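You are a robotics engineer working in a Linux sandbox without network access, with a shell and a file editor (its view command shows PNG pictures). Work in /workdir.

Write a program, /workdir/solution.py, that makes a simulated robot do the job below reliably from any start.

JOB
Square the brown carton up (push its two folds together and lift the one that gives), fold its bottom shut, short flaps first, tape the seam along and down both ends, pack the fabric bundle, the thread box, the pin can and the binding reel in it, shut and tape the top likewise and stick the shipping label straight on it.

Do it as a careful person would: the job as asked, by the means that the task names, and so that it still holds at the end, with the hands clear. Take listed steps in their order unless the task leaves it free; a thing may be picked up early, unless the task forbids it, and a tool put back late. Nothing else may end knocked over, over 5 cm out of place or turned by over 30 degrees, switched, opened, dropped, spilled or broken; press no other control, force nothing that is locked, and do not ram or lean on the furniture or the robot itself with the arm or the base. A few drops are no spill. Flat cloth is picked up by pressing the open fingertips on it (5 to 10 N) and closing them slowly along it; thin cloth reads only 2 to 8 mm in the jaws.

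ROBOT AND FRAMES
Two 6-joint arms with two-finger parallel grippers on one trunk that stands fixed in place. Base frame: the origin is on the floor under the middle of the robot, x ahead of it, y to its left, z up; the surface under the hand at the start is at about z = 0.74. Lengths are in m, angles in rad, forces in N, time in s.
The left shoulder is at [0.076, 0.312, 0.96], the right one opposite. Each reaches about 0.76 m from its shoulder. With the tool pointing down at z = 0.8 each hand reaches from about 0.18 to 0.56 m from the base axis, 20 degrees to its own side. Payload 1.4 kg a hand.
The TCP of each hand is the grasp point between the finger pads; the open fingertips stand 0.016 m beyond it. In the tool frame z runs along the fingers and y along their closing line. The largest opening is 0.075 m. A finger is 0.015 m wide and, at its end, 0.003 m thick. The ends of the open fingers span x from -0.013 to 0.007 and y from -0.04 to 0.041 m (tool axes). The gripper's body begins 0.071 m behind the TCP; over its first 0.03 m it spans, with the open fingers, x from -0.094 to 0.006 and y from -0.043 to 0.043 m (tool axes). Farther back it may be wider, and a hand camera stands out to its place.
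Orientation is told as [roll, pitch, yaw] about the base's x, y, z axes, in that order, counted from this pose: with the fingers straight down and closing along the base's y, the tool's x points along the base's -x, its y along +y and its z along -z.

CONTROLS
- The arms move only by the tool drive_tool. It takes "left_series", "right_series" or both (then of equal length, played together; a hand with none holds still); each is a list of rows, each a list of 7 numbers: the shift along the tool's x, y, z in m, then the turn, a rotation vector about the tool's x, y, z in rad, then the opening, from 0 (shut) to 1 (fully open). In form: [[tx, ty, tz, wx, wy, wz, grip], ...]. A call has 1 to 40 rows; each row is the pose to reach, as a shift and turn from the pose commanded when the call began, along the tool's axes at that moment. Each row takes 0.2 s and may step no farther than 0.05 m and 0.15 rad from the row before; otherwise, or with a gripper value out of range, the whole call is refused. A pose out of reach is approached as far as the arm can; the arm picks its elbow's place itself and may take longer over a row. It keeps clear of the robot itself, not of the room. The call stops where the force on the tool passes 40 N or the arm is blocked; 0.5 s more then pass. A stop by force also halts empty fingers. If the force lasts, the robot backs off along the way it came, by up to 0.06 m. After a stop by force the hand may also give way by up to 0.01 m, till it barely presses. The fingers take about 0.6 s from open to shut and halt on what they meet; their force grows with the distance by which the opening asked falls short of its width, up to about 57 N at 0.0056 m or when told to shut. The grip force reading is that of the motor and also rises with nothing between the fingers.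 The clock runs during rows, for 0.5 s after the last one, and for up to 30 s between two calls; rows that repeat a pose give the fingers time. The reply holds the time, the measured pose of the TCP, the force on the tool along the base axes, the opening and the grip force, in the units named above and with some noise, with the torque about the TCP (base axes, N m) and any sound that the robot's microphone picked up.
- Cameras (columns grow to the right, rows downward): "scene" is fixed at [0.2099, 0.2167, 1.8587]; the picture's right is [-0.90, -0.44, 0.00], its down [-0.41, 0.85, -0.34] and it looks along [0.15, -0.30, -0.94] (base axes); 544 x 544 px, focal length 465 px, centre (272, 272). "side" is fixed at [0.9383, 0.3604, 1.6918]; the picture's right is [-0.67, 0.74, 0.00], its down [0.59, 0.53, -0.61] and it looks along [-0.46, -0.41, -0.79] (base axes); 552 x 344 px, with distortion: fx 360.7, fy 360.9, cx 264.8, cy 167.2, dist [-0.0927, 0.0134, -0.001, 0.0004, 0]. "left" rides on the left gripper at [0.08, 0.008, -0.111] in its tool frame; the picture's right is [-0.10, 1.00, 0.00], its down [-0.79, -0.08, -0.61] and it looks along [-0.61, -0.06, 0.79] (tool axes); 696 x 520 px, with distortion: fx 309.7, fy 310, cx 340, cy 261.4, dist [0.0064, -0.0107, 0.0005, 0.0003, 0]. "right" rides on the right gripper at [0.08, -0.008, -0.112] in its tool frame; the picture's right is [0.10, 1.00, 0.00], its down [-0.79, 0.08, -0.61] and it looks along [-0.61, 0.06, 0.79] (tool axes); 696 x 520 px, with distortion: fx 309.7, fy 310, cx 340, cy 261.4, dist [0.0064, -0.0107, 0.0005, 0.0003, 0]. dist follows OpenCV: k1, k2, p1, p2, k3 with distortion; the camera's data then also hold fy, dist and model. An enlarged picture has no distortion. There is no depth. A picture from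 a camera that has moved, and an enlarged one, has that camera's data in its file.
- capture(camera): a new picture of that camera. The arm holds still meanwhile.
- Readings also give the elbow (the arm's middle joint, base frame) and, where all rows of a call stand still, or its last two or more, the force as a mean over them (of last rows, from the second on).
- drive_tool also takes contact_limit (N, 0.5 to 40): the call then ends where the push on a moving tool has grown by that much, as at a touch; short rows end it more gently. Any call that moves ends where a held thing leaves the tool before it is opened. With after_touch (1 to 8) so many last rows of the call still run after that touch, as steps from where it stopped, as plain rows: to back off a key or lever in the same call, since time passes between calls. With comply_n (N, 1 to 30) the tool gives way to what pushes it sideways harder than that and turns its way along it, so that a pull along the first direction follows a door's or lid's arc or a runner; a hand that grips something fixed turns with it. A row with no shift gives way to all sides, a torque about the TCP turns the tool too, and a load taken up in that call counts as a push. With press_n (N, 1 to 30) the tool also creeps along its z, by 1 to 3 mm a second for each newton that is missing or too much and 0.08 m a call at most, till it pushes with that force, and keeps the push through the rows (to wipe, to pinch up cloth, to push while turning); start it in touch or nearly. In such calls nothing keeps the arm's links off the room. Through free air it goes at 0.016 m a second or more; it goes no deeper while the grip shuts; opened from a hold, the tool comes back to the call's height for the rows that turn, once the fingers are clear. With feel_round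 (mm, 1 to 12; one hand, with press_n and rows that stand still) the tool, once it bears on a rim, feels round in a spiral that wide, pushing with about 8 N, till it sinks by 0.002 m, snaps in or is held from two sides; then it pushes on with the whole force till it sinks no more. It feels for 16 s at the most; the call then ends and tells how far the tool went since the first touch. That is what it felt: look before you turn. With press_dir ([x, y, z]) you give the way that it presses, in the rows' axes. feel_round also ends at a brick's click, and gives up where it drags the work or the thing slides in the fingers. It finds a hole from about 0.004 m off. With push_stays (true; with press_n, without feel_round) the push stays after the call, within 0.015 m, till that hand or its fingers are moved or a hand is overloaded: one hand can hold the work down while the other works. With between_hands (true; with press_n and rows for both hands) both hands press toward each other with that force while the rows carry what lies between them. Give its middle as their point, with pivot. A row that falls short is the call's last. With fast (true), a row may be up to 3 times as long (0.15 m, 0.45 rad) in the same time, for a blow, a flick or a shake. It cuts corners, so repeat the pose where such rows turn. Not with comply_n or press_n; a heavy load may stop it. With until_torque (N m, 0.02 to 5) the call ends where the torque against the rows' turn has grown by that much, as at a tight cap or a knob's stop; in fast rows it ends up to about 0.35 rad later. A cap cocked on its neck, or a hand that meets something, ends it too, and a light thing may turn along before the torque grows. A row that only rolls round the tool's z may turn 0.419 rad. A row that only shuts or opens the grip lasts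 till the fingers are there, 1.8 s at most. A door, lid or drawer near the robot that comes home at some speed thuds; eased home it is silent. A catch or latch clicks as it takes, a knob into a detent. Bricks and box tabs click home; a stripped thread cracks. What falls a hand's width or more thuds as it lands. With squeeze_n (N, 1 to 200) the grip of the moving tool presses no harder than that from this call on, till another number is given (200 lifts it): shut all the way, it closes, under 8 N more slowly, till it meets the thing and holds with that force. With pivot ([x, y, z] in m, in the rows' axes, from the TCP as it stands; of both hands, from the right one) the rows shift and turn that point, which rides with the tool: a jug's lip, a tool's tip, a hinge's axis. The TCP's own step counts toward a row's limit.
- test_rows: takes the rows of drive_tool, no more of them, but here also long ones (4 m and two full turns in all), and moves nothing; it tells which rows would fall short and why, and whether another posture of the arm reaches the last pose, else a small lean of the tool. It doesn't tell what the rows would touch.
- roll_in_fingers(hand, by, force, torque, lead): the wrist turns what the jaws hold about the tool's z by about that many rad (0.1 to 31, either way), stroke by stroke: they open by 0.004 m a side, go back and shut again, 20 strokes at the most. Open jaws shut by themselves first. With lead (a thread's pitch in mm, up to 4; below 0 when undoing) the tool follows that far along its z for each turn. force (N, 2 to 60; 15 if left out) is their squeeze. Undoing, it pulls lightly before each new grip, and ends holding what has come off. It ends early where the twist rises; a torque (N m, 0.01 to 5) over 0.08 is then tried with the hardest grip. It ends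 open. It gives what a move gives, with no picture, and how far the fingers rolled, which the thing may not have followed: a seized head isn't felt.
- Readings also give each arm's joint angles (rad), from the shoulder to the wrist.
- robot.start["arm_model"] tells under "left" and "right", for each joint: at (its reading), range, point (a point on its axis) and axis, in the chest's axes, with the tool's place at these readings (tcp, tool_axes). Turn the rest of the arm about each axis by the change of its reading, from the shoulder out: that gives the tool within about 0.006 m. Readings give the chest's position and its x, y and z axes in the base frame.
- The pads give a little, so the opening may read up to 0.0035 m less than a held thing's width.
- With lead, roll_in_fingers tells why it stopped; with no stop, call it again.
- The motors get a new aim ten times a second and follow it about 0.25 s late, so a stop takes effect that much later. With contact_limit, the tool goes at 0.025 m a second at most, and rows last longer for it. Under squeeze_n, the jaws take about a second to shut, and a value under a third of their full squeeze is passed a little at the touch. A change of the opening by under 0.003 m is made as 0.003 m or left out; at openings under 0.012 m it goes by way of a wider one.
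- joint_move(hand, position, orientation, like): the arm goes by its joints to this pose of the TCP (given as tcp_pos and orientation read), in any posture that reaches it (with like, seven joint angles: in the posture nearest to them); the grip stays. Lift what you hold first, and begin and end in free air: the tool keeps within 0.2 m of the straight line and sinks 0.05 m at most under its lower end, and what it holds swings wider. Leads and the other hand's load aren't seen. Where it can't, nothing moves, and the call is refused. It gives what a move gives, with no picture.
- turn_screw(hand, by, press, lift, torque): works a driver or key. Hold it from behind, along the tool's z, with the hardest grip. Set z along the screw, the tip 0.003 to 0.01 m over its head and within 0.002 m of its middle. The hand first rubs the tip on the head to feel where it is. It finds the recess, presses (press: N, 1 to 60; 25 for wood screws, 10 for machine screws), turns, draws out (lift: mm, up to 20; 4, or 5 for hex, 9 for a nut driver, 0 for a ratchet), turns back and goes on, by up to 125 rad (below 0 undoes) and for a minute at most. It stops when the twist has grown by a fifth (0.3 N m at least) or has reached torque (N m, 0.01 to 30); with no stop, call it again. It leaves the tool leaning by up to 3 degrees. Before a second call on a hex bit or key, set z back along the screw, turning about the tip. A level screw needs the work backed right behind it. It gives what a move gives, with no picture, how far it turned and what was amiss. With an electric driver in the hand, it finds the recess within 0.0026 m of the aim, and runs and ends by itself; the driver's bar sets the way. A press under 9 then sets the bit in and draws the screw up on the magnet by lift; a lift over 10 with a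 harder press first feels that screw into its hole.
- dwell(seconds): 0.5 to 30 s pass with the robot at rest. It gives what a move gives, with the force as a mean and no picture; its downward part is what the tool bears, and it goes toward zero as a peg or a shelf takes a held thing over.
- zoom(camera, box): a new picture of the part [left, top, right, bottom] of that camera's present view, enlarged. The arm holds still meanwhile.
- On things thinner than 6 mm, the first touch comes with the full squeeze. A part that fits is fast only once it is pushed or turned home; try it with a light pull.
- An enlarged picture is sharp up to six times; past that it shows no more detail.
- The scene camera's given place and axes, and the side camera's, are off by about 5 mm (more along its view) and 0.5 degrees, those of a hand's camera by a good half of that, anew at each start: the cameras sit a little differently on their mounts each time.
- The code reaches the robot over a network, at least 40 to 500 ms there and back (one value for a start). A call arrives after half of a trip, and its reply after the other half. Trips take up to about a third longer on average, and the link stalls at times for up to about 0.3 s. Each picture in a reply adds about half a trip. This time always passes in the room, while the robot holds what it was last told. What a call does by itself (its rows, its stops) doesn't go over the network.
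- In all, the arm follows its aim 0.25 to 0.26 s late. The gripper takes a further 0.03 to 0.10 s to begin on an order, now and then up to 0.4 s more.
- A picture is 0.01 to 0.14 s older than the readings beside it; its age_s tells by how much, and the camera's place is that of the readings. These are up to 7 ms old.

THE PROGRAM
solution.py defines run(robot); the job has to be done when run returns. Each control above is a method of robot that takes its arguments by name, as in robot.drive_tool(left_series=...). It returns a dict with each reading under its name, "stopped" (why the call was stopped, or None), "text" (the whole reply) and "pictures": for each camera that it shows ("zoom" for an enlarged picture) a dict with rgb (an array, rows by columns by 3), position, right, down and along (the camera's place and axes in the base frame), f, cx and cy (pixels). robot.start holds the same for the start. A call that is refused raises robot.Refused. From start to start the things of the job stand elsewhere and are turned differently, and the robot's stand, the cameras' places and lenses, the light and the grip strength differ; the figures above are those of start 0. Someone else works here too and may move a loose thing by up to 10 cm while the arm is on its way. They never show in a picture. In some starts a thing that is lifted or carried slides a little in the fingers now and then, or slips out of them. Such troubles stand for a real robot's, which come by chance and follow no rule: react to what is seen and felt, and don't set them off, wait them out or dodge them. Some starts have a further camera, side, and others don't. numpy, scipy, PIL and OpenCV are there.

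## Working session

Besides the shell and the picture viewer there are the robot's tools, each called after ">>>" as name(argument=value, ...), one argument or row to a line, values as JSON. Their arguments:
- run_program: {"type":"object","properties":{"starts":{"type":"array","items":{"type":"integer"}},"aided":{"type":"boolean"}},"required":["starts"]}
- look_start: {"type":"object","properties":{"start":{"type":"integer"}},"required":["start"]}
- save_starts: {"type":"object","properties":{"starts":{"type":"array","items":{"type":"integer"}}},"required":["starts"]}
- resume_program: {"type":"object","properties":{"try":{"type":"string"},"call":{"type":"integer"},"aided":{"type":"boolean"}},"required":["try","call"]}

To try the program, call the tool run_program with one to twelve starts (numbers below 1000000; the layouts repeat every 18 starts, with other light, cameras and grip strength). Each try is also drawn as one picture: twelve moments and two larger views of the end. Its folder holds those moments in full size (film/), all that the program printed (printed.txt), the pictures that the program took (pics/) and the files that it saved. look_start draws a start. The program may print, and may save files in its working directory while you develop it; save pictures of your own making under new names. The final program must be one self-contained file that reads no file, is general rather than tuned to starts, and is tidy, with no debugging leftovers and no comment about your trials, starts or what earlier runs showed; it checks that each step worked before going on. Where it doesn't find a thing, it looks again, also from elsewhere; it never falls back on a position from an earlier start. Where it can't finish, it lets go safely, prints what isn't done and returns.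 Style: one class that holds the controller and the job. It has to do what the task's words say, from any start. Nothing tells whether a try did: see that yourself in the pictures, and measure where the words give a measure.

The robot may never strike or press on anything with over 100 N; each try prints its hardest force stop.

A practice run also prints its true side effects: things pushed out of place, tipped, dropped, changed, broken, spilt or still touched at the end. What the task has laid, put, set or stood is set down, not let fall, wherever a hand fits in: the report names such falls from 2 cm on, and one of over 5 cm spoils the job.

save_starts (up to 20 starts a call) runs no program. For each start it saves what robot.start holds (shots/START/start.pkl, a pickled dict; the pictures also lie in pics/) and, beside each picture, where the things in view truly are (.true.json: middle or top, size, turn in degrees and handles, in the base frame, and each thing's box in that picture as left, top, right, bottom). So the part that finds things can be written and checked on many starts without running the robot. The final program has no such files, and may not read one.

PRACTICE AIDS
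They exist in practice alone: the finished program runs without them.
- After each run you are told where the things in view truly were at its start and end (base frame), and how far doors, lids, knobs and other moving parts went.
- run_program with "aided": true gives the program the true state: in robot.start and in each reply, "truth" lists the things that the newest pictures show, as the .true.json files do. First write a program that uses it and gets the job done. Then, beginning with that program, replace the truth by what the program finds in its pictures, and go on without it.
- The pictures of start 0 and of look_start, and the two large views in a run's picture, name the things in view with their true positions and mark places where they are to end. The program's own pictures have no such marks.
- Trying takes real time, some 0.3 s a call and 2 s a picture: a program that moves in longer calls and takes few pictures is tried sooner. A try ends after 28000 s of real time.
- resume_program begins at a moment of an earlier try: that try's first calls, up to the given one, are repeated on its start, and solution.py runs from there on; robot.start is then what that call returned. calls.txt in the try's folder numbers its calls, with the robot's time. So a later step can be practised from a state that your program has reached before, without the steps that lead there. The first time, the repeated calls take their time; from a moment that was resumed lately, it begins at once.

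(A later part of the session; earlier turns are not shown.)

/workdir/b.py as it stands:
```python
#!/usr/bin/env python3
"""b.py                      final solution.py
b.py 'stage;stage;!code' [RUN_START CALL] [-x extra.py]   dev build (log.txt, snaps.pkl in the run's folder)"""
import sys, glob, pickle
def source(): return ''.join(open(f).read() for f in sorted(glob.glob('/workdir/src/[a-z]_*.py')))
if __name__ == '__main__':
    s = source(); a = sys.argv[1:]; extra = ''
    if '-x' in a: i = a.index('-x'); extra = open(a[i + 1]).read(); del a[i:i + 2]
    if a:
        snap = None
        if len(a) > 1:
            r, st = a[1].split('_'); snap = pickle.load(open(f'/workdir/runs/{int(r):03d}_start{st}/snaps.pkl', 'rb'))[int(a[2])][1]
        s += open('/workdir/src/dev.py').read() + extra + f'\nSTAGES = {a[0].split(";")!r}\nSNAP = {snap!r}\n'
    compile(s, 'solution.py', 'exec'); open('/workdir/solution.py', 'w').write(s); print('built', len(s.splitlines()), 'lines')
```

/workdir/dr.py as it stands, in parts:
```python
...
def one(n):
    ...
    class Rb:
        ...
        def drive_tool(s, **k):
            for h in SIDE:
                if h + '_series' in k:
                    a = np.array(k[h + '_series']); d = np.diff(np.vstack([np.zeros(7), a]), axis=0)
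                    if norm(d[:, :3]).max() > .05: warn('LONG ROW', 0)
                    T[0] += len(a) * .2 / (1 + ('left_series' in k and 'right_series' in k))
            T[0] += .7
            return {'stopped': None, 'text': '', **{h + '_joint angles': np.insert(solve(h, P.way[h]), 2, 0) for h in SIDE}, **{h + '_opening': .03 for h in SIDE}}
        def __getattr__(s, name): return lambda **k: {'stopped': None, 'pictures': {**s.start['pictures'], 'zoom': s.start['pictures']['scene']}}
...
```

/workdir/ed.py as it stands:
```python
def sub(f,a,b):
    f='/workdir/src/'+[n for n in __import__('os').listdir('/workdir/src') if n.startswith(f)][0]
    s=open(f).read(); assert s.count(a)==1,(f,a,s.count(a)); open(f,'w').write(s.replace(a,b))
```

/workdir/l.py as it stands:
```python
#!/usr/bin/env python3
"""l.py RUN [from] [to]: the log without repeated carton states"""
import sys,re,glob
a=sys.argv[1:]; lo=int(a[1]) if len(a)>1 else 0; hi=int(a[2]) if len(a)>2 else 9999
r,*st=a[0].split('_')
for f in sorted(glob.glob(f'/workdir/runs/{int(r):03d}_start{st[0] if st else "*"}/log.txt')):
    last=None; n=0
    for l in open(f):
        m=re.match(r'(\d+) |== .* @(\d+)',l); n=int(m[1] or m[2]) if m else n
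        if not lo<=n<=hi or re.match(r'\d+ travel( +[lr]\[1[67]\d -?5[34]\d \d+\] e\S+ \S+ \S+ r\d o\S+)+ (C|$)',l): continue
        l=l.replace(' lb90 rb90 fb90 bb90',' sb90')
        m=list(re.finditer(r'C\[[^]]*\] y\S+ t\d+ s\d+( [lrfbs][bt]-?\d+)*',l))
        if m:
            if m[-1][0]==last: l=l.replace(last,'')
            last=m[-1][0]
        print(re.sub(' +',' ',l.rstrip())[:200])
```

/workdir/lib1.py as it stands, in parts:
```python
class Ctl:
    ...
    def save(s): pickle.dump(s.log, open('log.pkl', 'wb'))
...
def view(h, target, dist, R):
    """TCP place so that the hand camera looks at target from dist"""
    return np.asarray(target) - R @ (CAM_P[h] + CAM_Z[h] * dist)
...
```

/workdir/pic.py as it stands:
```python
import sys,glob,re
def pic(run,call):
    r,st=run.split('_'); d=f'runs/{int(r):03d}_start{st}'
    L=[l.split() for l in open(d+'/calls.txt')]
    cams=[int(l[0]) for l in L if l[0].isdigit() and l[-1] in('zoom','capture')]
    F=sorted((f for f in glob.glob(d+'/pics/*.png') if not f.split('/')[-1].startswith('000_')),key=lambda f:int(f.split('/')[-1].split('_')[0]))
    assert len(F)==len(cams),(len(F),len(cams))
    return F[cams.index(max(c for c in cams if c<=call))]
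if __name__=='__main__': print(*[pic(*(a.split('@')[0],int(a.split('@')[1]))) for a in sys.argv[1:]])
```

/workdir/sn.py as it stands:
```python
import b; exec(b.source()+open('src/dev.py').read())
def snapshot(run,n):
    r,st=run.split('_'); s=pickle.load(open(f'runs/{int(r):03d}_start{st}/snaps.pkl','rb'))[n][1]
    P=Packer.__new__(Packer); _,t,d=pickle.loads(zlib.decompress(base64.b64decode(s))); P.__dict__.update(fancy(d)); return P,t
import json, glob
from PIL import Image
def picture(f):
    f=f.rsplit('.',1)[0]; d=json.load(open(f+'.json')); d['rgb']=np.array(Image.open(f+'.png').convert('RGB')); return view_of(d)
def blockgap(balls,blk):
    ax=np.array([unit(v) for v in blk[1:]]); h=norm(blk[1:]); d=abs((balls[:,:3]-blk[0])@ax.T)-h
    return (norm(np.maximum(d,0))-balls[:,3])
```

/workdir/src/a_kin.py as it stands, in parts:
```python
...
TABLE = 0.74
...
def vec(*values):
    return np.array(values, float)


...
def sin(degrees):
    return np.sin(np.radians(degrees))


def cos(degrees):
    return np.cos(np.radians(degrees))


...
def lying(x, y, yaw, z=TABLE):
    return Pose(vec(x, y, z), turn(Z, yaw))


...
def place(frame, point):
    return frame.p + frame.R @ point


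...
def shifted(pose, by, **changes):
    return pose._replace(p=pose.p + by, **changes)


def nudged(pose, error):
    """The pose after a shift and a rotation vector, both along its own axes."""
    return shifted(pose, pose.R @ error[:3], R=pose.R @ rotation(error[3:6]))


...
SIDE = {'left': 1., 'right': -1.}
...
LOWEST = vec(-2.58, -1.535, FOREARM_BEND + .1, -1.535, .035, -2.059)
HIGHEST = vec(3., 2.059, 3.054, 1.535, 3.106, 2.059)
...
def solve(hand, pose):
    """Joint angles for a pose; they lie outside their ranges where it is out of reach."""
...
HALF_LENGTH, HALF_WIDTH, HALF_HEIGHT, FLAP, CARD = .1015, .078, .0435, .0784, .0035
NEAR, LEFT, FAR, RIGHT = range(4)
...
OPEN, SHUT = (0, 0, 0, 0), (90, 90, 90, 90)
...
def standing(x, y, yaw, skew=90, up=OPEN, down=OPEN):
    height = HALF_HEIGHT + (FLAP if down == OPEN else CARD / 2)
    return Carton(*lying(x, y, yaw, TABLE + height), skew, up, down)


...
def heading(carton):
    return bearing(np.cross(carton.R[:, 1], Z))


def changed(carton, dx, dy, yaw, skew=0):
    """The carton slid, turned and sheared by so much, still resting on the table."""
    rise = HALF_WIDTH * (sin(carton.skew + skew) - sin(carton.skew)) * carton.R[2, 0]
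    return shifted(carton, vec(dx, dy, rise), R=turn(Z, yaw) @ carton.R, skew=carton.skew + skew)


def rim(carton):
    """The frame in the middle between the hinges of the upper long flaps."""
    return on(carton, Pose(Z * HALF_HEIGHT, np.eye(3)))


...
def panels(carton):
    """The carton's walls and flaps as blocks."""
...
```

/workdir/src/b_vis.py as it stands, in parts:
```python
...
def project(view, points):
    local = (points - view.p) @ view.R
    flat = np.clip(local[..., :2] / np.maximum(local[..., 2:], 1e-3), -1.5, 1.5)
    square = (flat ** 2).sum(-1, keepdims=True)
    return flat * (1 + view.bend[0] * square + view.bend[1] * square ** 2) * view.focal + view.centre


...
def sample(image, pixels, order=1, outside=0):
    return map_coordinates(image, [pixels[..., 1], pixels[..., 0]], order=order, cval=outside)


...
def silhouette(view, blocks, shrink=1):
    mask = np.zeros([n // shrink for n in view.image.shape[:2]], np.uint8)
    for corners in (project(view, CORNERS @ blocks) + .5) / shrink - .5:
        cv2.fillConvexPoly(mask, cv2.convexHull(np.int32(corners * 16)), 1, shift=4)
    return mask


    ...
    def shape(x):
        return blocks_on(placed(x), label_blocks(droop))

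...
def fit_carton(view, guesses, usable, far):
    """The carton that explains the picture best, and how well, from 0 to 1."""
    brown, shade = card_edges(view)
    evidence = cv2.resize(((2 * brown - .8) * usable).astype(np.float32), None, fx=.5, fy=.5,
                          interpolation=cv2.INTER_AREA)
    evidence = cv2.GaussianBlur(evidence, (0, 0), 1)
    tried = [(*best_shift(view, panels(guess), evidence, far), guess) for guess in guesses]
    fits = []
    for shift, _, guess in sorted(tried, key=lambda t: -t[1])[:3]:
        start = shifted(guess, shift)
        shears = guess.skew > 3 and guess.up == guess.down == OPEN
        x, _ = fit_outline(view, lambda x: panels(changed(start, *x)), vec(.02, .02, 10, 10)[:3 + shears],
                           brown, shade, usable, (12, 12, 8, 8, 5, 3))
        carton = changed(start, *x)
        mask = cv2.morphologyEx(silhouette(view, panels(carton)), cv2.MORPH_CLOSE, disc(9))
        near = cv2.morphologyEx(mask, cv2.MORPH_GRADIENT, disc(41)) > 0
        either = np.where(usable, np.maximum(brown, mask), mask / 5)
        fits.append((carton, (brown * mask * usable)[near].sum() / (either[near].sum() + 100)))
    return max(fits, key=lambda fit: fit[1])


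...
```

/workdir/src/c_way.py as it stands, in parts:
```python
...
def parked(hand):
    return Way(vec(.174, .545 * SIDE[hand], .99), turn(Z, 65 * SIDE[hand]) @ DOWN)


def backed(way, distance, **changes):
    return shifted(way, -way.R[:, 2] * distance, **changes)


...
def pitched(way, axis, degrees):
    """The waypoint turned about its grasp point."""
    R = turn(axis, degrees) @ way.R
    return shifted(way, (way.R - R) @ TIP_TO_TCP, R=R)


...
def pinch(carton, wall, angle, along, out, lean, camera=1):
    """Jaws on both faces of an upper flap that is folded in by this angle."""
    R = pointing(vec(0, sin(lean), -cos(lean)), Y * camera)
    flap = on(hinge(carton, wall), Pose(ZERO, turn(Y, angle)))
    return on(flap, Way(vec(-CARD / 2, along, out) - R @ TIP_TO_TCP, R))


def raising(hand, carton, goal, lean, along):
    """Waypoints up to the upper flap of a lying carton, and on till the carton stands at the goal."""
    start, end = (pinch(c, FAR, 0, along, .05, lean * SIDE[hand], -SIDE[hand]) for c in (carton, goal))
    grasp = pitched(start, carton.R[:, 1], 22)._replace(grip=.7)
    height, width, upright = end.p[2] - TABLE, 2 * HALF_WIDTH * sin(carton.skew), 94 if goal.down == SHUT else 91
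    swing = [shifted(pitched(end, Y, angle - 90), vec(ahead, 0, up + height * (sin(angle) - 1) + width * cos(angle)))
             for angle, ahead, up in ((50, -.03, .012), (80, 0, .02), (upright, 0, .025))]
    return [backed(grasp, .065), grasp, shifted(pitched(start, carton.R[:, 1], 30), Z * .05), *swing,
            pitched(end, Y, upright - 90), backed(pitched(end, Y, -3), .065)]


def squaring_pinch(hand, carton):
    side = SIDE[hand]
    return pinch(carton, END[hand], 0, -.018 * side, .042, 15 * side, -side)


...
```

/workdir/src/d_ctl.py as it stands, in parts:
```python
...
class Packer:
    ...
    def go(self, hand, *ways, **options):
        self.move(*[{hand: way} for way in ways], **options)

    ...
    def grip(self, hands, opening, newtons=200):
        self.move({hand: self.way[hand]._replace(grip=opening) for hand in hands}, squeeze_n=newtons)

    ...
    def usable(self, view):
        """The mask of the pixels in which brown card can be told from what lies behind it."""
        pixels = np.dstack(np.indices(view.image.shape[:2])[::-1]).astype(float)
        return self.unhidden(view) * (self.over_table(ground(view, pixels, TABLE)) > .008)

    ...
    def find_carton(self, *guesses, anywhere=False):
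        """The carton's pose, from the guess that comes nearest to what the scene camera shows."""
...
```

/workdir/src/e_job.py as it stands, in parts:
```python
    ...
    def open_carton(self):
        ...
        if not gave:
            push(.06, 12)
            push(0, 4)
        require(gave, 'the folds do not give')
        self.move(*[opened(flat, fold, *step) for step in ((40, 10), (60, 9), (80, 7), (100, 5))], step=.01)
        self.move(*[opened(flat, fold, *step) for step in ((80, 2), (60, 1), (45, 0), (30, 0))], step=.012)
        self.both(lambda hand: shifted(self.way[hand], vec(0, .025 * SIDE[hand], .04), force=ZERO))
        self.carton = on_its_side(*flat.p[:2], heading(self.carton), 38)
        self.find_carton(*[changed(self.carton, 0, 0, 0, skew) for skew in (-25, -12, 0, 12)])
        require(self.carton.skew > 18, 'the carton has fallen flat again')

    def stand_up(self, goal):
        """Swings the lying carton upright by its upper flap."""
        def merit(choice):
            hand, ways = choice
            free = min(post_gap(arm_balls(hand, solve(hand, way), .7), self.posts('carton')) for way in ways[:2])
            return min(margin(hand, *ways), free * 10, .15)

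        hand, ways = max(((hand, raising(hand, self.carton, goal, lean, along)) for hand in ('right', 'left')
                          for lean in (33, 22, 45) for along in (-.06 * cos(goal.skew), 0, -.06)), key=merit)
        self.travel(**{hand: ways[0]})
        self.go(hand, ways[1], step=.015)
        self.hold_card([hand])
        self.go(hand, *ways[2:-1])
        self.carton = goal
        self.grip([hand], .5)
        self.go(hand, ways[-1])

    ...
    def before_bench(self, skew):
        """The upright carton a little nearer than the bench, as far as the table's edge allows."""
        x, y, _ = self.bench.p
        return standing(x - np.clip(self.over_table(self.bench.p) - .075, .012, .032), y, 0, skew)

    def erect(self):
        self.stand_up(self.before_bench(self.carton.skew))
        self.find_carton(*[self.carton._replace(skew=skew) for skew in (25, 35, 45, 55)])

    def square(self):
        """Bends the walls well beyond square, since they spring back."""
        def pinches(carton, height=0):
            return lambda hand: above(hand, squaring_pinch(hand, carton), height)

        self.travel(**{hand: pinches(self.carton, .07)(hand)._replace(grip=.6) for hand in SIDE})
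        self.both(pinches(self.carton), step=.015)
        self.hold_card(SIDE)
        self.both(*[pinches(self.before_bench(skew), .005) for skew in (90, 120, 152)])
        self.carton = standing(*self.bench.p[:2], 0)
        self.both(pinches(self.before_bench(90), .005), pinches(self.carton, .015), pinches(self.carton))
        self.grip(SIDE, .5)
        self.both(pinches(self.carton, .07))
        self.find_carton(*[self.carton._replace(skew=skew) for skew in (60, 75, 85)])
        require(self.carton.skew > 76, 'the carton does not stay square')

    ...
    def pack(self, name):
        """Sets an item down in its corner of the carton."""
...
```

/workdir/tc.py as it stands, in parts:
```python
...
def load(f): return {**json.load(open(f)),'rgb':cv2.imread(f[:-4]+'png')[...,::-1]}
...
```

>>> run_program(
  starts=[19,20,25,33,39,30],
  aided=true,
)

```text
start 19: the program ran to its end; ended at 1096 s after 397 calls; force stops 0; side effects: none; picture: runs/083_start19/film.png
truly, at the start (base frame, m): brown carton middle [0.429, 0.179, 0.742], turned -57.0 degrees; fabric bundle middle [0.265, 0.421, 0.756], turned -73.0 degrees; brown carton inside top [0.397, 0.158, 0.821], turned -57.0 degrees; thread box middle [0.398, 0.448, 0.755], turned -110.0 degrees; pin can middle [0.427, -0.296, 0.753], turned -135.0 degrees; binding reel middle [0.397, -0.185, 0.757], turned 115.0 degrees; shipping label middle [0.538, 0.452, 0.815], turned -113.0 degrees; brown carton back bottom flap middle [0.443, 0.003, 0.751], turned to 0.0 degrees (shut 90.0, open 0.0); brown carton front bottom flap middle [0.359, 0.134, 0.742], turned to 0.0 degrees (shut 90.0, open 0.0); brown carton right bottom flap middle [0.459, -0.015, 0.744], turned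 to -0.0 degrees (shut 90.0, open 0.0); brown carton left bottom flap middle [0.349, 0.156, 0.748], turned to 0.0 degrees (shut 90.0, open 0.0); brown carton left wall middle [0.416, 0.199, 0.748], turned to 2.0 degrees (shut 90.0, open 0.0); brown carton back wall middle [0.513, 0.048, 0.751], turned to 178.0 degrees (shut 90.0, open 0.0); brown carton left top flap middle [0.483, 0.242, 0.748], turned to 0.0 degrees (shut 90.0, open 0.0); brown carton front top flap middle [0.499, 0.224, 0.742], turned to 0.0 degrees (shut 90.0, open 0.0); label feeder middle [0.561, 0.441, 0.777], turned -113.0 degrees
truly, at the end (base frame, m): brown carton middle [0.535, 0.003, 0.785], turned -69.0 degrees; fabric bundle middle [0.477, 0.024, 0.763], turned 110.0 degrees; thread box middle [0.417, 0.007, 0.762], turned 110.0 degrees; pin can middle [0.522, -0.063, 0.76], turned -116.0 degrees; binding reel middle [0.46, -0.075, 0.764], turned -165.0 degrees; shipping label middle [0.421, -0.035, 0.831], turned -159.0 degrees; red tape gun middle [0.51, -0.456, 0.769], turned -110.0 degrees
truly, parts that move: brown carton back bottom flap turns from 90 (shut) to 0 (open) degrees: 0 at the start, -7.7 to 90.3 on the way, 90 at the end; brown carton front bottom flap turns from 90 (shut) to 0 (open) degrees: 0 at the start, -3.5 to 90.3 on the way, 90 at the end; brown carton right bottom flap turns from 90 (shut) to 0 (open) degrees: -0 at the start, -0.3 to 144.3 on the way, 89.7 at the end; brown carton left bottom flap turns from 90 (shut) to 0 (open) degrees: 0 at the start, 0 to 145.2 on the way, 89.7 at the end; brown carton left wall turns from 90 (shut) to 0 (open) degrees: 2 at the start, 2 to 135 on the way, 89.7 at the end; brown carton back wall turns from 90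 (shut) to 0 (open) degrees: 178 at the start, 45 to 178 on the way, 90.3 at the end; brown carton left top flap turns from 90 (shut) to 0 (open) degrees: 0 at the start, -1.3 to 123.6 on the way, 89.9 at the end; brown carton front top flap turns from 90 (shut) to 0 (open) degrees: 0 at the start, -13.7 to 90.3 on the way, 90.2 at the end

start 20: the program ran to its end; ended at 374 s after 163 calls; force stops 0; side effects: none; picture: runs/083_start20/film.png
truly, at the start (base frame, m): brown carton middle [0.49, 0.083, 0.742], turned -75.0 degrees; fabric bundle middle [0.476, 0.303, 0.756], turned 105.0 degrees; brown carton inside top [0.454, 0.073, 0.821], turned -75.0 degrees; thread box middle [0.567, 0.275, 0.755], turned -106.0 degrees; pin can middle [0.44, -0.234, 0.753], turned -104.0 degrees; binding reel middle [0.41, -0.359, 0.757], turned -60.0 degrees; shipping label middle [0.651, 0.254, 0.815], turned -96.0 degrees; brown carton back bottom flap middle [0.451, -0.09, 0.751], turned to 0.0 degrees (shut 90.0, open 0.0); brown carton front bottom flap middle [0.41, 0.061, 0.742], turned to 0.0 degrees (shut 90.0, open 0.0); brown carton right bottom flap middle [0.461, -0.112, 0.744], turned to -0.0 degrees (shut 90.0, open 0.0); brown carton left bottom flap middle [0.408, 0.084, 0.748], turned to 0.0 degrees (shut 90.0, open 0.0); brown carton back wall middle [0.532, -0.068, 0.751], turned to 178.0 degrees (shut 90.0, open 0.0); brown carton left wall middle [0.484, 0.105, 0.748], turned to 2.0 degrees (shut 90.0, open 0.0); brown carton back top flap middle [0.612, -0.046, 0.751], turned to 0.0 degrees (shut 90.0, open 0.0); brown carton left top flap middle [0.561, 0.126, 0.748], turned to 0.0 degrees (shut 90.0, open 0.0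); brown carton front top flap middle [0.571, 0.105, 0.742], turned to 0.0 degrees (shut 90.0, open 0.0)
truly, at the end (base frame, m): brown carton middle [0.375, 0.017, 0.858], turned -94.0 degrees; fabric bundle middle [0.485, 0.379, 0.756], turned 89.0 degrees; brown carton inside top [0.454, 0.011, 0.899], turned -94.0 degrees; thread box middle [0.567, 0.275, 0.755], turned -106.0 degrees; pin can middle [0.576, -0.403, 0.753], turned 46.0 degrees; binding reel middle [0.41, -0.359, 0.757], turned -60.0 degrees; shipping label middle [0.651, 0.254, 0.815], turned -96.0 degrees; red tape gun middle [0.482, -0.472, 0.769], turned -112.0 degrees
truly, parts that move: brown carton back bottom flap turns from 90 (shut) to 0 (open) degrees: 0 at the start, -7.9 to 0.5 on the way, -0.4 at the end; brown carton front bottom flap turns from 90 (shut) to 0 (open) degrees: 0 at the start, -0.1 to 0 on the way, -0.1 at the end; brown carton right bottom flap turns from 90 (shut) to 0 (open) degrees: -0 at the start, -0 to 3.1 on the way, 0.9 at the end; brown carton left bottom flap turns from 90 (shut) to 0 (open) degrees: 0 at the start, 0 to 0.1 on the way, 0.1 at the end; brown carton back wall turns from 90 (shut) to 0 (open) degrees: 178 at the start, 76.8 to 178 on the way, 134.1 at the end; brown carton left wall turns from 90 (shut) to 0 (open) degrees: 2 at the start, 2 to 103.2 on the way, 45.9 at the end; brown carton back top flap turns from 90 (shut) to 0 (open) degrees: 0 at the start, 0 to 0 on the way, 0 at the end; brown carton left top flap turns from 90 (shut) to 0 (open) degrees: 0 at the start, 0 to 0.1 on the way, 0.1 at the end
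square 130 the jaws have missed a flap
square 141 the jaws have missed a flap
square 150 the jaws have missed a flap
square 159 the jaws have missed a flap
Stopped, as the jaws have missed a flap. Still to do: square the carton up, fold its bottom shut, tape its bottom, pack it, shut its top, tape its top, stick the label on.

start 25: the program ran to its end; ended at 1027 s after 390 calls; force stops 0; side effects: none; picture: runs/083_start25/film.png
truly, at the start (base frame, m): brown carton middle [0.461, 0.269, 0.742], turned -78.0 degrees; fabric bundle middle [0.33, 0.447, 0.756], turned -74.0 degrees; brown carton inside top [0.425, 0.262, 0.821], turned -78.0 degrees; thread box middle [0.419, 0.462, 0.755], turned -84.0 degrees; pin can middle [0.412, -0.06, 0.753], turned 99.0 degrees; binding reel middle [0.416, -0.18, 0.757], turned -67.0 degrees; shipping label middle [0.507, 0.485, 0.815], turned -78.0 degrees; brown carton left bottom flap middle [0.379, 0.276, 0.748], turned to 0.0 degrees (shut 90.0, open 0.0); label feeder middle [0.533, 0.49, 0.777], turned -78.0 degrees; brown carton left wall middle [0.457, 0.292, 0.748], turned to 2.0 degrees (shut 90.0, open 0.0); brown carton front bottom flap middle [0.38, 0.253, 0.742], turned to 0.0 degrees (shut 90.0, open 0.0); brown carton left top flap middle [0.535, 0.308, 0.748], turned to 0.0 degrees (shut 90.0, open 0.0); brown carton front top flap middle [0.543, 0.286, 0.742], turned to 0.0 degrees (shut 90.0, open 0.0); brown carton back bottom flap middle [0.411, 0.1, 0.751], turned to 0.0 degrees (shut 90.0, open 0.0); brown carton back wall middle [0.493, 0.116, 0.751], turned to 178.0 degrees (shut 90.0, open 0.0); brown carton right bottom flap middle [0.419, 0.077, 0.744],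 turned to -0.0 degrees (shut 90.0, open 0.0)
truly, at the end (base frame, m): brown carton middle [0.533, -0.001, 0.785], turned -67.0 degrees; fabric bundle middle [0.478, 0.016, 0.763], turned 111.0 degrees; brown carton inside top [0.459, -0.033, 0.748], turned -67.0 degrees; thread box middle [0.42, -0.001, 0.762], turned 110.0 degrees; pin can middle [0.523, -0.068, 0.76], turned 31.0 degrees; shipping label middle [0.422, -0.046, 0.831], turned -157.0 degrees; label feeder middle [0.533, 0.49, 0.777], turned -78.0 degrees
truly, parts that move: brown carton left bottom flap turns from 90 (shut) to 0 (open) degrees: 0 at the start, 0 to 148 on the way, 89.7 at the end; brown carton left wall turns from 90 (shut) to 0 (open) degrees: 2 at the start, 2 to 135 on the way, 89.6 at the end; brown carton front bottom flap turns from 90 (shut) to 0 (open) degrees: 0 at the start, -6.7 to 90.3 on the way, 90 at the end; brown carton left top flap turns from 90 (shut) to 0 (open) degrees: 0 at the start, -1.3 to 123.6 on the way, 89.9 at the end; brown carton front top flap turns from 90 (shut) to 0 (open) degrees: 0 at the start, -14.6 to 90.3 on the way, 90.2 at the end; brown carton back bottom flap turns from 90 (shut) to 0 (open) degrees: 0 at the start, -7.6 to 90.3 on the way, 90 at the end; brown carton back wall turns from 90 (shut) to 0 (open) degrees: 178 at the start, 45 to 178 on the way, 90.4 at the end; brown carton right bottom flap turns from 90 (shut) to 0 (open) degrees: -0 at the start, -1.1 to 139.6 on the way, 89.8 at the end

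start 33: the program ran to its end; ended at 1042 s after 398 calls; force stops 0; side effects: none; picture: runs/083_start33/film.png
truly, at the start (base frame, m): brown carton middle [0.459, -0.006, 0.742], turned -102.0 degrees; fabric bundle middle [0.628, 0.018, 0.756], turned 80.0 degrees; brown carton inside top [0.422, 0.002, 0.821], turned -102.0 degrees; thread box middle [0.497, 0.188, 0.755], turned -108.0 degrees; pin can middle [0.3, -0.307, 0.753], turned -102.0 degrees; binding reel middle [0.244, -0.455, 0.757], turned 177.0 degrees; shipping label middle [0.587, 0.174, 0.815], turned -102.0 degrees; brown carton back bottom flap middle [0.345, -0.141, 0.751], turned to 0.0 degrees (shut 90.0, open 0.0); brown carton right bottom flap middle [0.344, -0.165, 0.744], turned to -0.0 degrees (shut 90.0, open 0.0); brown carton back wall middle [0.427, -0.158, 0.751], turned to 178.0 degrees (shut 90.0, open 0.0); brown carton back top flap middle [0.508, -0.175, 0.751], turned to 0.0 degrees (shut 90.0, open 0.0); brown carton front bottom flap middle [0.378, 0.012, 0.742], turned to 0.0 degrees (shut 90.0, open 0.0); brown carton left bottom flap middle [0.386, 0.034, 0.748], turned to 0.0 degrees (shut 90.0, open 0.0); brown carton left wall middle [0.464, 0.018, 0.748], turned to 2.0 degrees (shut 90.0, open 0.0); brown carton front top flap middle [0.541, -0.023, 0.742], turned to 0.0 degrees (shut 90.0, open 0.0); brown carton left top flap middle [0.542, 0.001, 0.748], turned to 0.0 degrees (shut 90.0, open 0.0)
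truly, at the end (base frame, m): brown carton middle [0.533, -0.077, 0.785], turned -65.0 degrees; fabric bundle middle [0.485, -0.064, 0.763], turned -66.0 degrees; brown carton inside top [0.461, -0.11, 0.748], turned -65.0 degrees; thread box middle [0.433, -0.083, 0.762], turned 112.0 degrees; pin can middle [0.522, -0.149, 0.76], turned -82.0 degrees; binding reel middle [0.464, -0.16, 0.764], turned -126.0 degrees; shipping label middle [0.424, -0.122, 0.831], turned -155.0 degrees; red tape gun middle [0.331, -0.514, 0.769], turned -109.0 degrees
truly, parts that move: brown carton back bottom flap turns from 90 (shut) to 0 (open) degrees: 0 at the start, -8.5 to 90.3 on the way, 90 at the end; brown carton right bottom flap turns from 90 (shut) to 0 (open) degrees: -0 at the start, -0.5 to 147.8 on the way, 89.7 at the end; brown carton back wall turns from 90 (shut) to 0 (open) degrees: 178 at the start, 45 to 178 on the way, 90.2 at the end; brown carton back top flap turns from 90 (shut) to 0 (open) degrees: 0 at the start, -7.2 to 90.3 on the way, 90.2 at the end; brown carton front bottom flap turns from 90 (shut) to 0 (open) degrees: 0 at the start, -6.9 to 90.3 on the way, 90 at the end; brown carton left bottom flap turns from 90 (shut) to 0 (open) degrees: 0 at the start, -1.4 to 143.6 on the way, 89.7 at the end; brown carton left wall turns from 90 (shut) to 0 (open) degrees: 2 at the start, 2 to 135 on the way, 89.8 at the end; brown carton front top flap turns from 90 (shut) to 0 (open) degrees: 0 at the start, -13 to 90.3 on the way, 90.2 at the end
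erect 127 a pose is out of reach of the left hand

start 39: the program ran to its end; ended at 1066 s after 396 calls; force stops 0; side effects: none; picture: runs/083_start39/film.png
truly, at the start (base frame, m): brown carton middle [0.545, -0.106, 0.742], turned -126.0 degrees; fabric bundle middle [0.432, 0.191, 0.756], turned -159.0 degrees; brown carton inside top [0.514, -0.084, 0.821], turned -126.0 degrees; thread box middle [0.42, 0.054, 0.755], turned -120.0 degrees; pin can middle [0.344, -0.315, 0.753], turned -68.0 degrees; binding reel middle [0.292, -0.455, 0.757], turned 132.0 degrees; shipping label middle [0.659, 0.099, 0.815], turned -133.0 degrees; brown carton back bottom flap middle [0.386, -0.183, 0.751], turned to 0.0 degrees (shut 90.0, open 0.0); brown carton back wall middle [0.453, -0.232, 0.751], turned to 178.0 degrees (shut 90.0, open 0.0); brown carton front bottom flap middle [0.477, -0.057, 0.742], turned to 0.0 degrees (shut 90.0, open 0.0); brown carton left bottom flap middle [0.494, -0.04, 0.748], turned to 0.0 degrees (shut 90.0, open 0.0); brown carton back top flap middle [0.52, -0.281, 0.751], turned to 0.0 degrees (shut 90.0, open 0.0); brown carton left wall middle [0.558, -0.087, 0.748], turned to 2.0 degrees (shut 90.0, open 0.0); brown carton front top flap middle [0.612, -0.155, 0.742], turned to 0.0 degrees (shut 90.0, open 0.0); brown carton left top flap middle [0.623, -0.133, 0.748], turned to 0.0 degrees (shut 90.0, open 0.0)
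truly, at the end (base frame, m): brown carton middle [0.534, -0.033, 0.785], turned -68.0 degrees; fabric bundle middle [0.487, -0.014, 0.763], turned 113.0 degrees; brown carton inside top [0.46, -0.063, 0.748], turned -68.0 degrees; thread box middle [0.427, -0.038, 0.762], turned 113.0 degrees; pin can middle [0.519, -0.105, 0.76], turned 32.0 degrees; binding reel middle [0.46, -0.118, 0.764], turned -116.0 degrees; shipping label middle [0.42, -0.07, 0.831], turned -159.0 degrees; red tape gun middle [0.338, -0.559, 0.769], turned -130.0 degrees
truly, parts that move: brown carton back bottom flap turns from 90 (shut) to 0 (open) degrees: 0 at the start, -7.2 to 90.3 on the way, 90 at the end; brown carton back wall turns from 90 (shut) to 0 (open) degrees: 178 at the start, 45 to 178 on the way, 90.6 at the end; brown carton front bottom flap turns from 90 (shut) to 0 (open) degrees: 0 at the start, -4.2 to 90.3 on the way, 90 at the end; brown carton left bottom flap turns from 90 (shut) to 0 (open) degrees: 0 at the start, 0 to 145 on the way, 89.7 at the end; brown carton back top flap turns from 90 (shut) to 0 (open) degrees: 0 at the start, -7.2 to 90.3 on the way, 90.2 at the end; brown carton left wall turns from 90 (shut) to 0 (open) degrees: 2 at the start, 2 to 135 on the way, 89.4 at the end; brown carton front top flap turns from 90 (shut) to 0 (open) degrees: 0 at the start, -14.5 to 90.3 on the way, 90.2 at the end; brown carton left top flap turns from 90 (shut) to 0 (open) degrees: 0 at the start, -1.2 to 121.6 on the way, 89.9 at the end

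start 30: the program ran to its end; ended at 1088 s after 386 calls; force stops 0; side effects: none; picture: runs/083_start30/film.png
truly, at the start (base frame, m): brown carton middle [0.529, 0.113, 0.742], turned -92.0 degrees; fabric bundle middle [0.444, 0.317, 0.756], turned -88.0 degrees; brown carton inside top [0.491, 0.115, 0.821], turned -92.0 degrees; thread box middle [0.534, 0.31, 0.755], turned -98.0 degrees; pin can middle [0.394, -0.25, 0.753], turned -139.0 degrees; binding reel middle [0.389, -0.336, 0.757], turned 57.0 degrees; shipping label middle [0.625, 0.311, 0.815], turned -92.0 degrees; brown carton back bottom flap middle [0.439, -0.039, 0.751], turned to 0.0 degrees (shut 90.0, open 0.0); brown carton right bottom flap middle [0.442, -0.063, 0.744], turned to -0.0 degrees (shut 90.0, open 0.0); brown carton front bottom flap middle [0.445, 0.117, 0.742], turned to 0.0 degrees (shut 90.0, open 0.0); brown carton back wall middle [0.522, -0.043, 0.751], turned to 178.0 degrees (shut 90.0, open 0.0); brown carton left bottom flap middle [0.45, 0.14, 0.748], turned to 0.0 degrees (shut 90.0, open 0.0); brown carton left wall middle [0.53, 0.137, 0.748], turned to 2.0 degrees (shut 90.0, open 0.0); brown carton back top flap middle [0.605, -0.046, 0.751], turned to 0.0 degrees (shut 90.0, open 0.0); brown carton front top flap middle [0.612, 0.109, 0.742], turned to 0.0 degrees (shut 90.0, open 0.0); brown carton left top flap middle [0.609, 0.133, 0.748], turned to 0.0 degrees (shut 90.0, open 0.0)
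truly, at the end (base frame, m): brown carton middle [0.523, 0.009, 0.785], turned -70.0 degrees; fabric bundle middle [0.471, 0.027, 0.763], turned 108.0 degrees; brown carton inside top [0.449, -0.019, 0.748], turned -70.0 degrees; thread box middle [0.413, 0.006, 0.762], turned 111.0 degrees; pin can middle [0.509, -0.064, 0.76], turned 60.0 degrees; binding reel middle [0.446, -0.073, 0.764], turned 167.0 degrees; shipping label middle [0.411, -0.029, 0.831], turned -159.0 degrees; red tape gun middle [0.475, -0.461, 0.769], turned -110.0 degrees
truly, parts that move: brown carton back bottom flap turns from 90 (shut) to 0 (open) degrees: 0 at the start, -7.6 to 90.3 on the way, 90 at the end; brown carton right bottom flap turns from 90 (shut) to 0 (open) degrees: -0 at the start, -0.9 to 146.7 on the way, 89.8 at the end; brown carton front bottom flap turns from 90 (shut) to 0 (open) degrees: 0 at the start, -6.7 to 90.3 on the way, 90 at the end; brown carton back wall turns from 90 (shut) to 0 (open) degrees: 178 at the start, 45 to 178 on the way, 90.3 at the end; brown carton left bottom flap turns from 90 (shut) to 0 (open) degrees: 0 at the start, 0 to 142.1 on the way, 89.7 at the end; brown carton left wall turns from 90 (shut) to 0 (open) degrees: 2 at the start, 2 to 135 on the way, 89.7 at the end; brown carton back top flap turns from 90 (shut) to 0 (open) degrees: 0 at the start, -8.5 to 90.3 on the way, 90.2 at the end; brown carton front top flap turns from 90 (shut) to 0 (open) degrees: 0 at the start, -14.7 to 90.3 on the way, 90.2 at the end
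```

```bash
cd /workdir; grep ZONE runs/083_start20/log.txt; ./l.py 83_20 112 142 | cut -c1-200;  ./l.py 83_33 120 140 | cut -c1-140; grep -h -A9 "== erect" runs/078_start2/log.txt | cut -c1-140
```

```text
  ZONE flat [480 -10] bench [455 -20] edge [0.392 0.07 ]
112 push l[484 142 816] e[-1 5 -7] r1 o37.6 r[482 -205 742] e[-2 8 2] r1 o0.0 C[480 -36 783] y-1 t12 s2
113 push l[485 117 855] e[0 -11 1] r2 o37.6 r[482 -206 741] e[-2 7 1] r1 o0.0 C[481 -49 804] y-1 t34 s36
114 open_carton l[482 -88 939] e[-2 -8 -1] r1 o37.6 r[482 -215 742] e[-1 3 2] r1 o0.0 C[478 -158 844] y-2 t102 s103
115 open_carton l[484 130 843] e[0 2 0] r0 o37.6 r[482 -214 741] e[-1 4 1] r1 o0.0 C[482 -48 800] y-1 t32 s34
116 open_carton l[484 154 881] e[-1 1 -1] r0 o37.6 r[486 -241 779] e[2 2 -1] r1 o0.0 C[482 -15 788] y-1 t0 s35
118 SEEN C[484 -12 790] y-1.1 s36.5 up(0, 0, 0, 0) fit 0.76 true 0s
== erect @118
119 travel r[351 -49 853] e[-1 1 0] r0 o52.9
120 stand_up r[404 -15 835] e[1 1 2] r0 o52.9
121 grip r[406 -16 836] e[3 0 3] r1 o2.7 C[478 -10 788] y-4 t13 s15 bb-8
122 stand_up r[494 -27 948] e[3 -1 6] r1 o2.5 C[434 -34 864] y-1 t91 s43
123 grip r[494 -27 948] e[3 -1 6] r1 o37.6 C[428 -37 860] y-1 t88 s43
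124 stand_up r[489 -62 992] e[0 -1 -4] r1 o37.6
127 SEEN C[357 -55 862] y41.9 s1.5 up(0, 0, 0, 0) fit 0.53 true 1s
== square @127
128 travel l[279 34 1001] e[-2 2 2] r0 o45.4 r[415 -123 998] e[1 -2 0] r1 o43.6
129 square l[280 34 929] e[0 2 1] r1 o45.4 r[414 -125 928] e[1 -4 -1] r2 o43.6
130 grip l[280 33 929] e[-1 1 1] r0 o0.0 r[415 -123 926] e[2 -2 -3] r1 o2.5 C[430 -36 860] y-1 t88 s43
FAILED RuntimeError('the jaws have missed a flap')
131 let_go l[279 34 929] e[0 1 -1] r0 o14.9 r[415 -124 924] e[0 0 -2] r0 o17.6
132 let_go r[406 -113 982] e[2 -2 -2] r1 o17.6
133 let_go l[268 48 985] e[-1 4 -2] r1 o14.9
136 SEEN C[360 -54 862] y40.8 s1.5 up(0, 0, 0, 0) fit 0.52 true 0s
== square @136
137 travel l[297 47 1001] e[11 13 3] r4 o45.0 r[406 -131 996] e[-10 -9 -2] r4 o45.5
138 anchor l[297 47 1001] e[11 13 3] r4 o45.0
139 anchor r[405 -131 996] e[-11 -10 -2] r5 o45.5
140 square l[298 44 930] e[12 9 2] r4 o45.0 r[397 -137 926] e[-19 -16 -2] r6 o45.5 C[432 -40 860] y-5 t88 s43
141 grip l[290 38 930] e[4 3 1] r2 o0.0 r[407 -128 925] e[-8 -7 -4] r3 o2.5 C[427 -43 860] y-4 t88 s47 rb3
FAILED RuntimeError('the jaws have missed a flap')
142 let_go l[292 42 928] e[2 4 -2] r1 o14.9 r[403 -133 923] e[-4 -5 -2] r2 o17.6 C[427 -43 860] y-4 t88 s47
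120 open_carton l[454 -165 938] e[0 -4 -3] r1 o38.1 r[457 -295 743] e[-2 4 3] r1 o0.0 C[461 -235 844] y-4 t101 s102
121 open_carton l[444 49 843] e[0 2 1] r0 o38.1 r[458 -296 742] e[-1 3 2] r1 o0.0 C[460 -126 796] y2 t31 s31
122 open_carton l[444 72 882] e[-1 0 -1] r0 o38.1 r[459 -323 778] e[-1 1 -2] r1 o0.0 C[459 -95 786] y2 t0 s33
124 SEEN C[453 -95 786] y1.8 s33.1 up(0, 0, 0, 0) fit 0.79 true 0s
== erect @124
125 travel l[321 -89 849] e[0 -1 3] r1 o52.0
126 stand_up l[372 -122 826] e[0 0 1] r0 o52.0
127 grip l[373 -124 827] e[0 -2 2] r1 o2.7 C[451 -86 784] y1 t13 s12 bb-8
FAILED RuntimeError('a pose is out of reach of the left hand')
128 let_go l[372 -124 827] e[-1 -1 0] r0 o17.8 C[454 -86 784] y5 t0 s31
129 let_go l[325 -89 840] e[0 4 -6] r1 o17.8 C[420 -66 790] y-1 t1 s35
131 SEEN C[517 -123 779] y-27.6 s26.9 up(0, 0, 0, 0) fit 0.78 true C[488 -96 789] y-28 t0 s35 0s
== erect @131
132 travel r[380 -98 831] e[0 2 0] r0 o52.5 C[524 -124 780] y-28 t0 s27
133 stand_up r[442 -90 811] e[1 2 1] r0 o52.5
134 grip r[444 -92 810] e[2 0 0] r0 o2.7 C[521 -118 776] y-30 t12 s7 bb-8
135 stand_up r[463 -114 946] e[4 3 4] r2 o2.6 C[417 -119 865] y0 t92 s36
136 grip r[464 -114 946] e[4 3 4] r2 o37.6 C[410 -124 862] y0 t90 s36
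137 stand_up r[459 -152 994] e[1 1 -3] r0 o37.6
139 SEEN C[405 -123 862] y0.6 s35.7 up(0, 0, 0, 0) fit 0.78 true 0s
== square @139
140 travel l[394 -9 994] e[-3 0 -4] r1 o44.6 r[396 -216 997] e[0 -2 -2] r0 o44.6
== erect @118
119 travel  r[349 -29 847] e[0 4 0] r0 o52.8 C[482 -9 784] y-2 t0 s32  
120 stand_up  r[401 1 828] e[0 0 2] r0 o52.8 C[482 -9 784] y-2 t0 s32  
121 grip  r[402 1 831] e[2 0 4] r1 o2.8 C[477 -4 786] y-4 t13 s13 bb-8 
122 stand_up  r[467 -16 947] e[2 0 5] r1 o2.6 C[410 -35 864] y-1 t90 s41  
123 grip  r[465 -17 943] e[0 0 1] r0 o37.6 C[402 -41 860] y-1 t87 s41  
124 stand_up  r[461 -51 992] e[-2 1 -5] r0 o37.6 C[402 -41 860] y-1 t87 s41  
125 travel  r[173 -548 990] e[-1 -3 0] r0 o37.6 C[402 -41 860] y-1 t87 s41  
127   SEEN C[394 -22 862] y-3.3 s45.4 up(0, 0, 0, 0) fit 0.62 true C[402 -41 860] y-1 t87 s41  0s
127   SEEN C[394 -22 862] y-3.3 s45.4 up(0, 0, 0, 0) fit 0.62 true C[402 -41 860] y-1 t87 s41  1s
```

```bash
cd /workdir && export OMP_NUM_THREADS=1 && python3 - <<'E'
from ed import sub
sub('a',"    return min(((q - LOWEST) * vec(1, 1, .3, 1, 1, 1)).min(), (HIGHEST - q).min())\n","""    bend = (q - LOWEST)[:, 2].min()
    return min((q - LOWEST).min(), (HIGHEST - q).min(), .3 * bend if bend > 0 else -1)
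""")
E
cat > t.py <<'E'
from sn import *
from pic import pic
T=[]
for run,call,c in (('83_20',126,standing(.432,-.036,-1,43)),('78_2',126,standing(.408,-.04,-1,41)),('80_5',112,standing(.405,-.034,0,42))):
    S=pickle.load(open(glob.glob(f'runs/0{run.replace("_","_start")}')[0]+'/snaps.pkl','rb')); P,_=snapshot(run,max(S)); P.load=dict.fromkeys(SIDE)
    for o in SIDE: P.readings[o+'_joint angles']=np.insert(solve(o,parked(o)),2,0)
    v=nudged(picture(pic(run,call)),P.scene_error); im=(np.clip(v.image*.7,0,1)*255).astype(np.uint8)
    for m,col in ((silhouette(v,panels(c)),(0,255,0)),(P.usable(v).astype(np.uint8),(0,0,255))):
        cv2.drawContours(im,cv2.findContours(m,cv2.RETR_LIST,cv2.CHAIN_APPROX_NONE)[0],-1,col,1)
    T.append(cv2.resize(im[:, (im.shape[1]-im.shape[0])//2:][:, :im.shape[0]],(480,480),interpolation=cv2.INTER_AREA)); print(im.shape)
Image.fromarray(np.hstack(T)).save('v/a.png')
E
python3 t.py
```

```text
(544, 544, 3)
(544, 544, 3)
(544, 544, 3)
```

View /workdir/v/a.png

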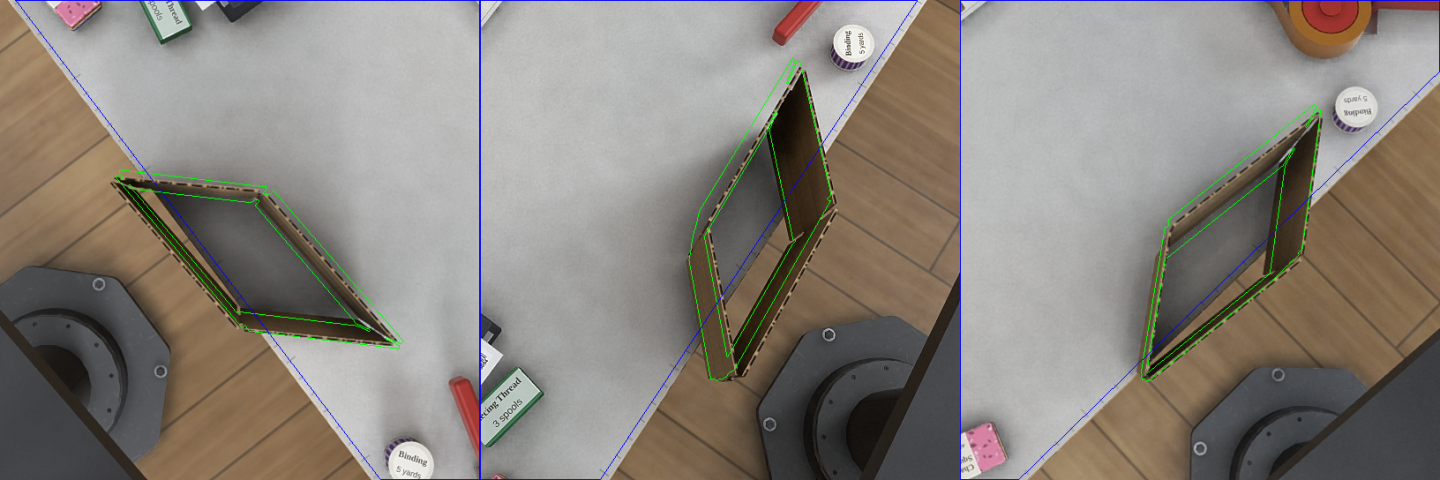

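```bash
cd /workdir && export OMP_NUM_THREADS=1 && python3 - <<'E'
from ed import sub
s=open('src/c_way.py').read(); a=s.index("    start, end = (pinch(c, FAR"); b=s.index("def squaring_pinch")
open('src/c_way.py','w').write(s[:a]+'''    start, end = (pinch(c, FAR, 0, along, .05, lean * SIDE[hand], -SIDE[hand]) for c in (carton, goal))
    grasp = pitched(start, carton.R[:, 1], 22)._replace(grip=.7)
    height, width = end.p[2] - TABLE, 2 * HALF_WIDTH * sin(goal.skew)
    landing = ((94, 0, .025), (94, 0, .011)) if goal.down == SHUT else ((85, -.018, .02), (85, -.018, .003))
    swing = [shifted(pitched(end, Y, angle - 90), vec(ahead, 0, up + height * (sin(angle) - 1) + width * cos(angle)))
             for angle, ahead, up in ((50, landing[0][1] - .03, .012), (80, landing[0][1], .02), *landing)]
    return [backed(grasp, .065), grasp, shifted(pitched(start, carton.R[:, 1], 30), Z * .05), *swing,
            backed(pitched(swing[-1], Y, 87 - landing[1][0]), .065)]


'''+s[b:])
sub('e',"self.stand_up(self.before_bench(self.carton.skew))\n        self.find_carton(*[self.carton._replace(skew=skew) for skew in (25, 35, 45, 55)])",
 "self.stand_up(standing(*self.bench.p[:2], 0, self.carton.skew + 8))\n        self.find_carton(*sheared(self.carton, -10, 0, 10))")
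sub('e',"self.find_carton(*[changed(self.carton, 0, 0, 0, skew) for skew in (-25, -12, 0, 12)])","self.find_carton(*sheared(self.carton, -36, -24, -12, 0, 12))")
sub('e',"self.find_carton(*[self.carton._replace(skew=skew) for skew in (60, 75, 85)])","self.find_carton(*sheared(self.carton, -45, -30, -15, -5))")
sub('e',"        self.grip([hand], .5)\n        self.go(hand, ways[-1])","        self.grip([hand], .65)\n        self.go(hand, ways[-1])")
sub('a','''def rim(carton):''','''def sheared(carton, *changes):
    return [changed(carton, 0, 0, 0, change) for change in changes]


def rim(carton):''')
sub('b',"        carton = changed(start, *x)\n","        carton = changed(start, *x) if abs(x[2:]).max() < 20 else start\n")
E
Q=-q python3 dr.py '!job(self,"make_room",1,"fold_short_flaps")' | cut -c1-300
```

```text
0: 199s 
1: 172s 
2: 197s 
3: 252s open_carton/push margin left j6 -0.039; stand_up/travel trunk left 0.008
4: 154s 
5: 171s 
6: 170s 
7: 199s 
8: 173s 
9: 177s open_carton/push margin left j6 -0.028
10: 199s 
11: 203s 
12: 187s 
13: 188s 
14: 189s 
15: 226s relocate/pick feeder left 0.011; pick/grip feeder left 0.011; open_carton/push margin left j6 0.035; erect/stand_up margin left j3 0.039
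16: 200s 
17: 196s 
```

```bash
cd /workdir && export OMP_NUM_THREADS=1 && cat > t.py <<'E'
from sn import *
from pic import pic
import re
def unevenness(view, carton):
    top = lying(*carton.p[:2], heading(carton), TABLE + 2 * HALF_WIDTH)
    points = np.array([place(top, vec(x, y, 0)) for x in np.linspace(-.06, .06, 13) for y in np.linspace(-.085, .085, 13)])
    light = sample(cv2.GaussianBlur(view.image[..., 0], (0, 0), 2), project(view, points))
    return np.percentile(light, [15,50,85])
for d in sorted(glob.glob('runs/08*_start*')):
    run=str(int(d[5:8]))+'_'+d.split('start')[1]; S=pickle.load(open(d+'/snaps.pkl','rb')); out=[]
    for n,(name,_) in S.items():
        if name in('stand_on_bottom',"pack('fabric bundle')"):
            P,_=snapshot(run,n); v=nudged(picture(pic(run,n)),P.scene_error); c=P.carton
            if c.R[2,2]<.5: c=shifted(c,c.R[:,2]*FLAP/2)
            u=unevenness(v,c); out.append(f'{name[:4]} {u[0]/u[2]:.2f} {u[1]:.2f}')
    if out: print(run,*out)
E
python3 t.py
```

```text
80_0 stan 0.95 0.87 pack 0.71 0.49
80_4 stan 0.95 0.88 pack 0.68 0.52 pack 0.67 0.52
80_6 stan 0.97 0.88 pack 0.61 0.50
80_8 stan 0.97 0.86 pack 0.55 0.46
81_10 stan 0.97 0.88 pack 0.66 0.46
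81_11 stan 0.96 0.88 pack 0.61 0.46
81_3 stan 0.97 0.86 pack 0.58 0.48
81_5 stan 0.97 0.86 pack 0.67 0.49
81_6 stan 0.97 0.89 pack 0.62 0.50
82_13 stan 0.96 0.87 pack 0.53 0.49
82_14 stan 0.96 0.89 pack 0.63 0.55
82_16 stan 0.94 0.85 pack 0.62 0.40
82_17 stan 0.95 0.87 pack 0.70 0.53
82_21 stan 0.96 0.87 pack 0.65 0.53
82_24 stan 0.95 0.89 pack 0.63 0.48
83_19 stan 0.97 0.85 pack 0.61 0.46
83_25 stan 0.96 0.88 pack 0.65 0.50
83_30 stan 0.97 0.88 pack 0.64 0.50
83_33 stan 0.96 0.86 pack 0.72 0.52
83_39 stan 0.97 0.86 pack 0.64 0.52
```

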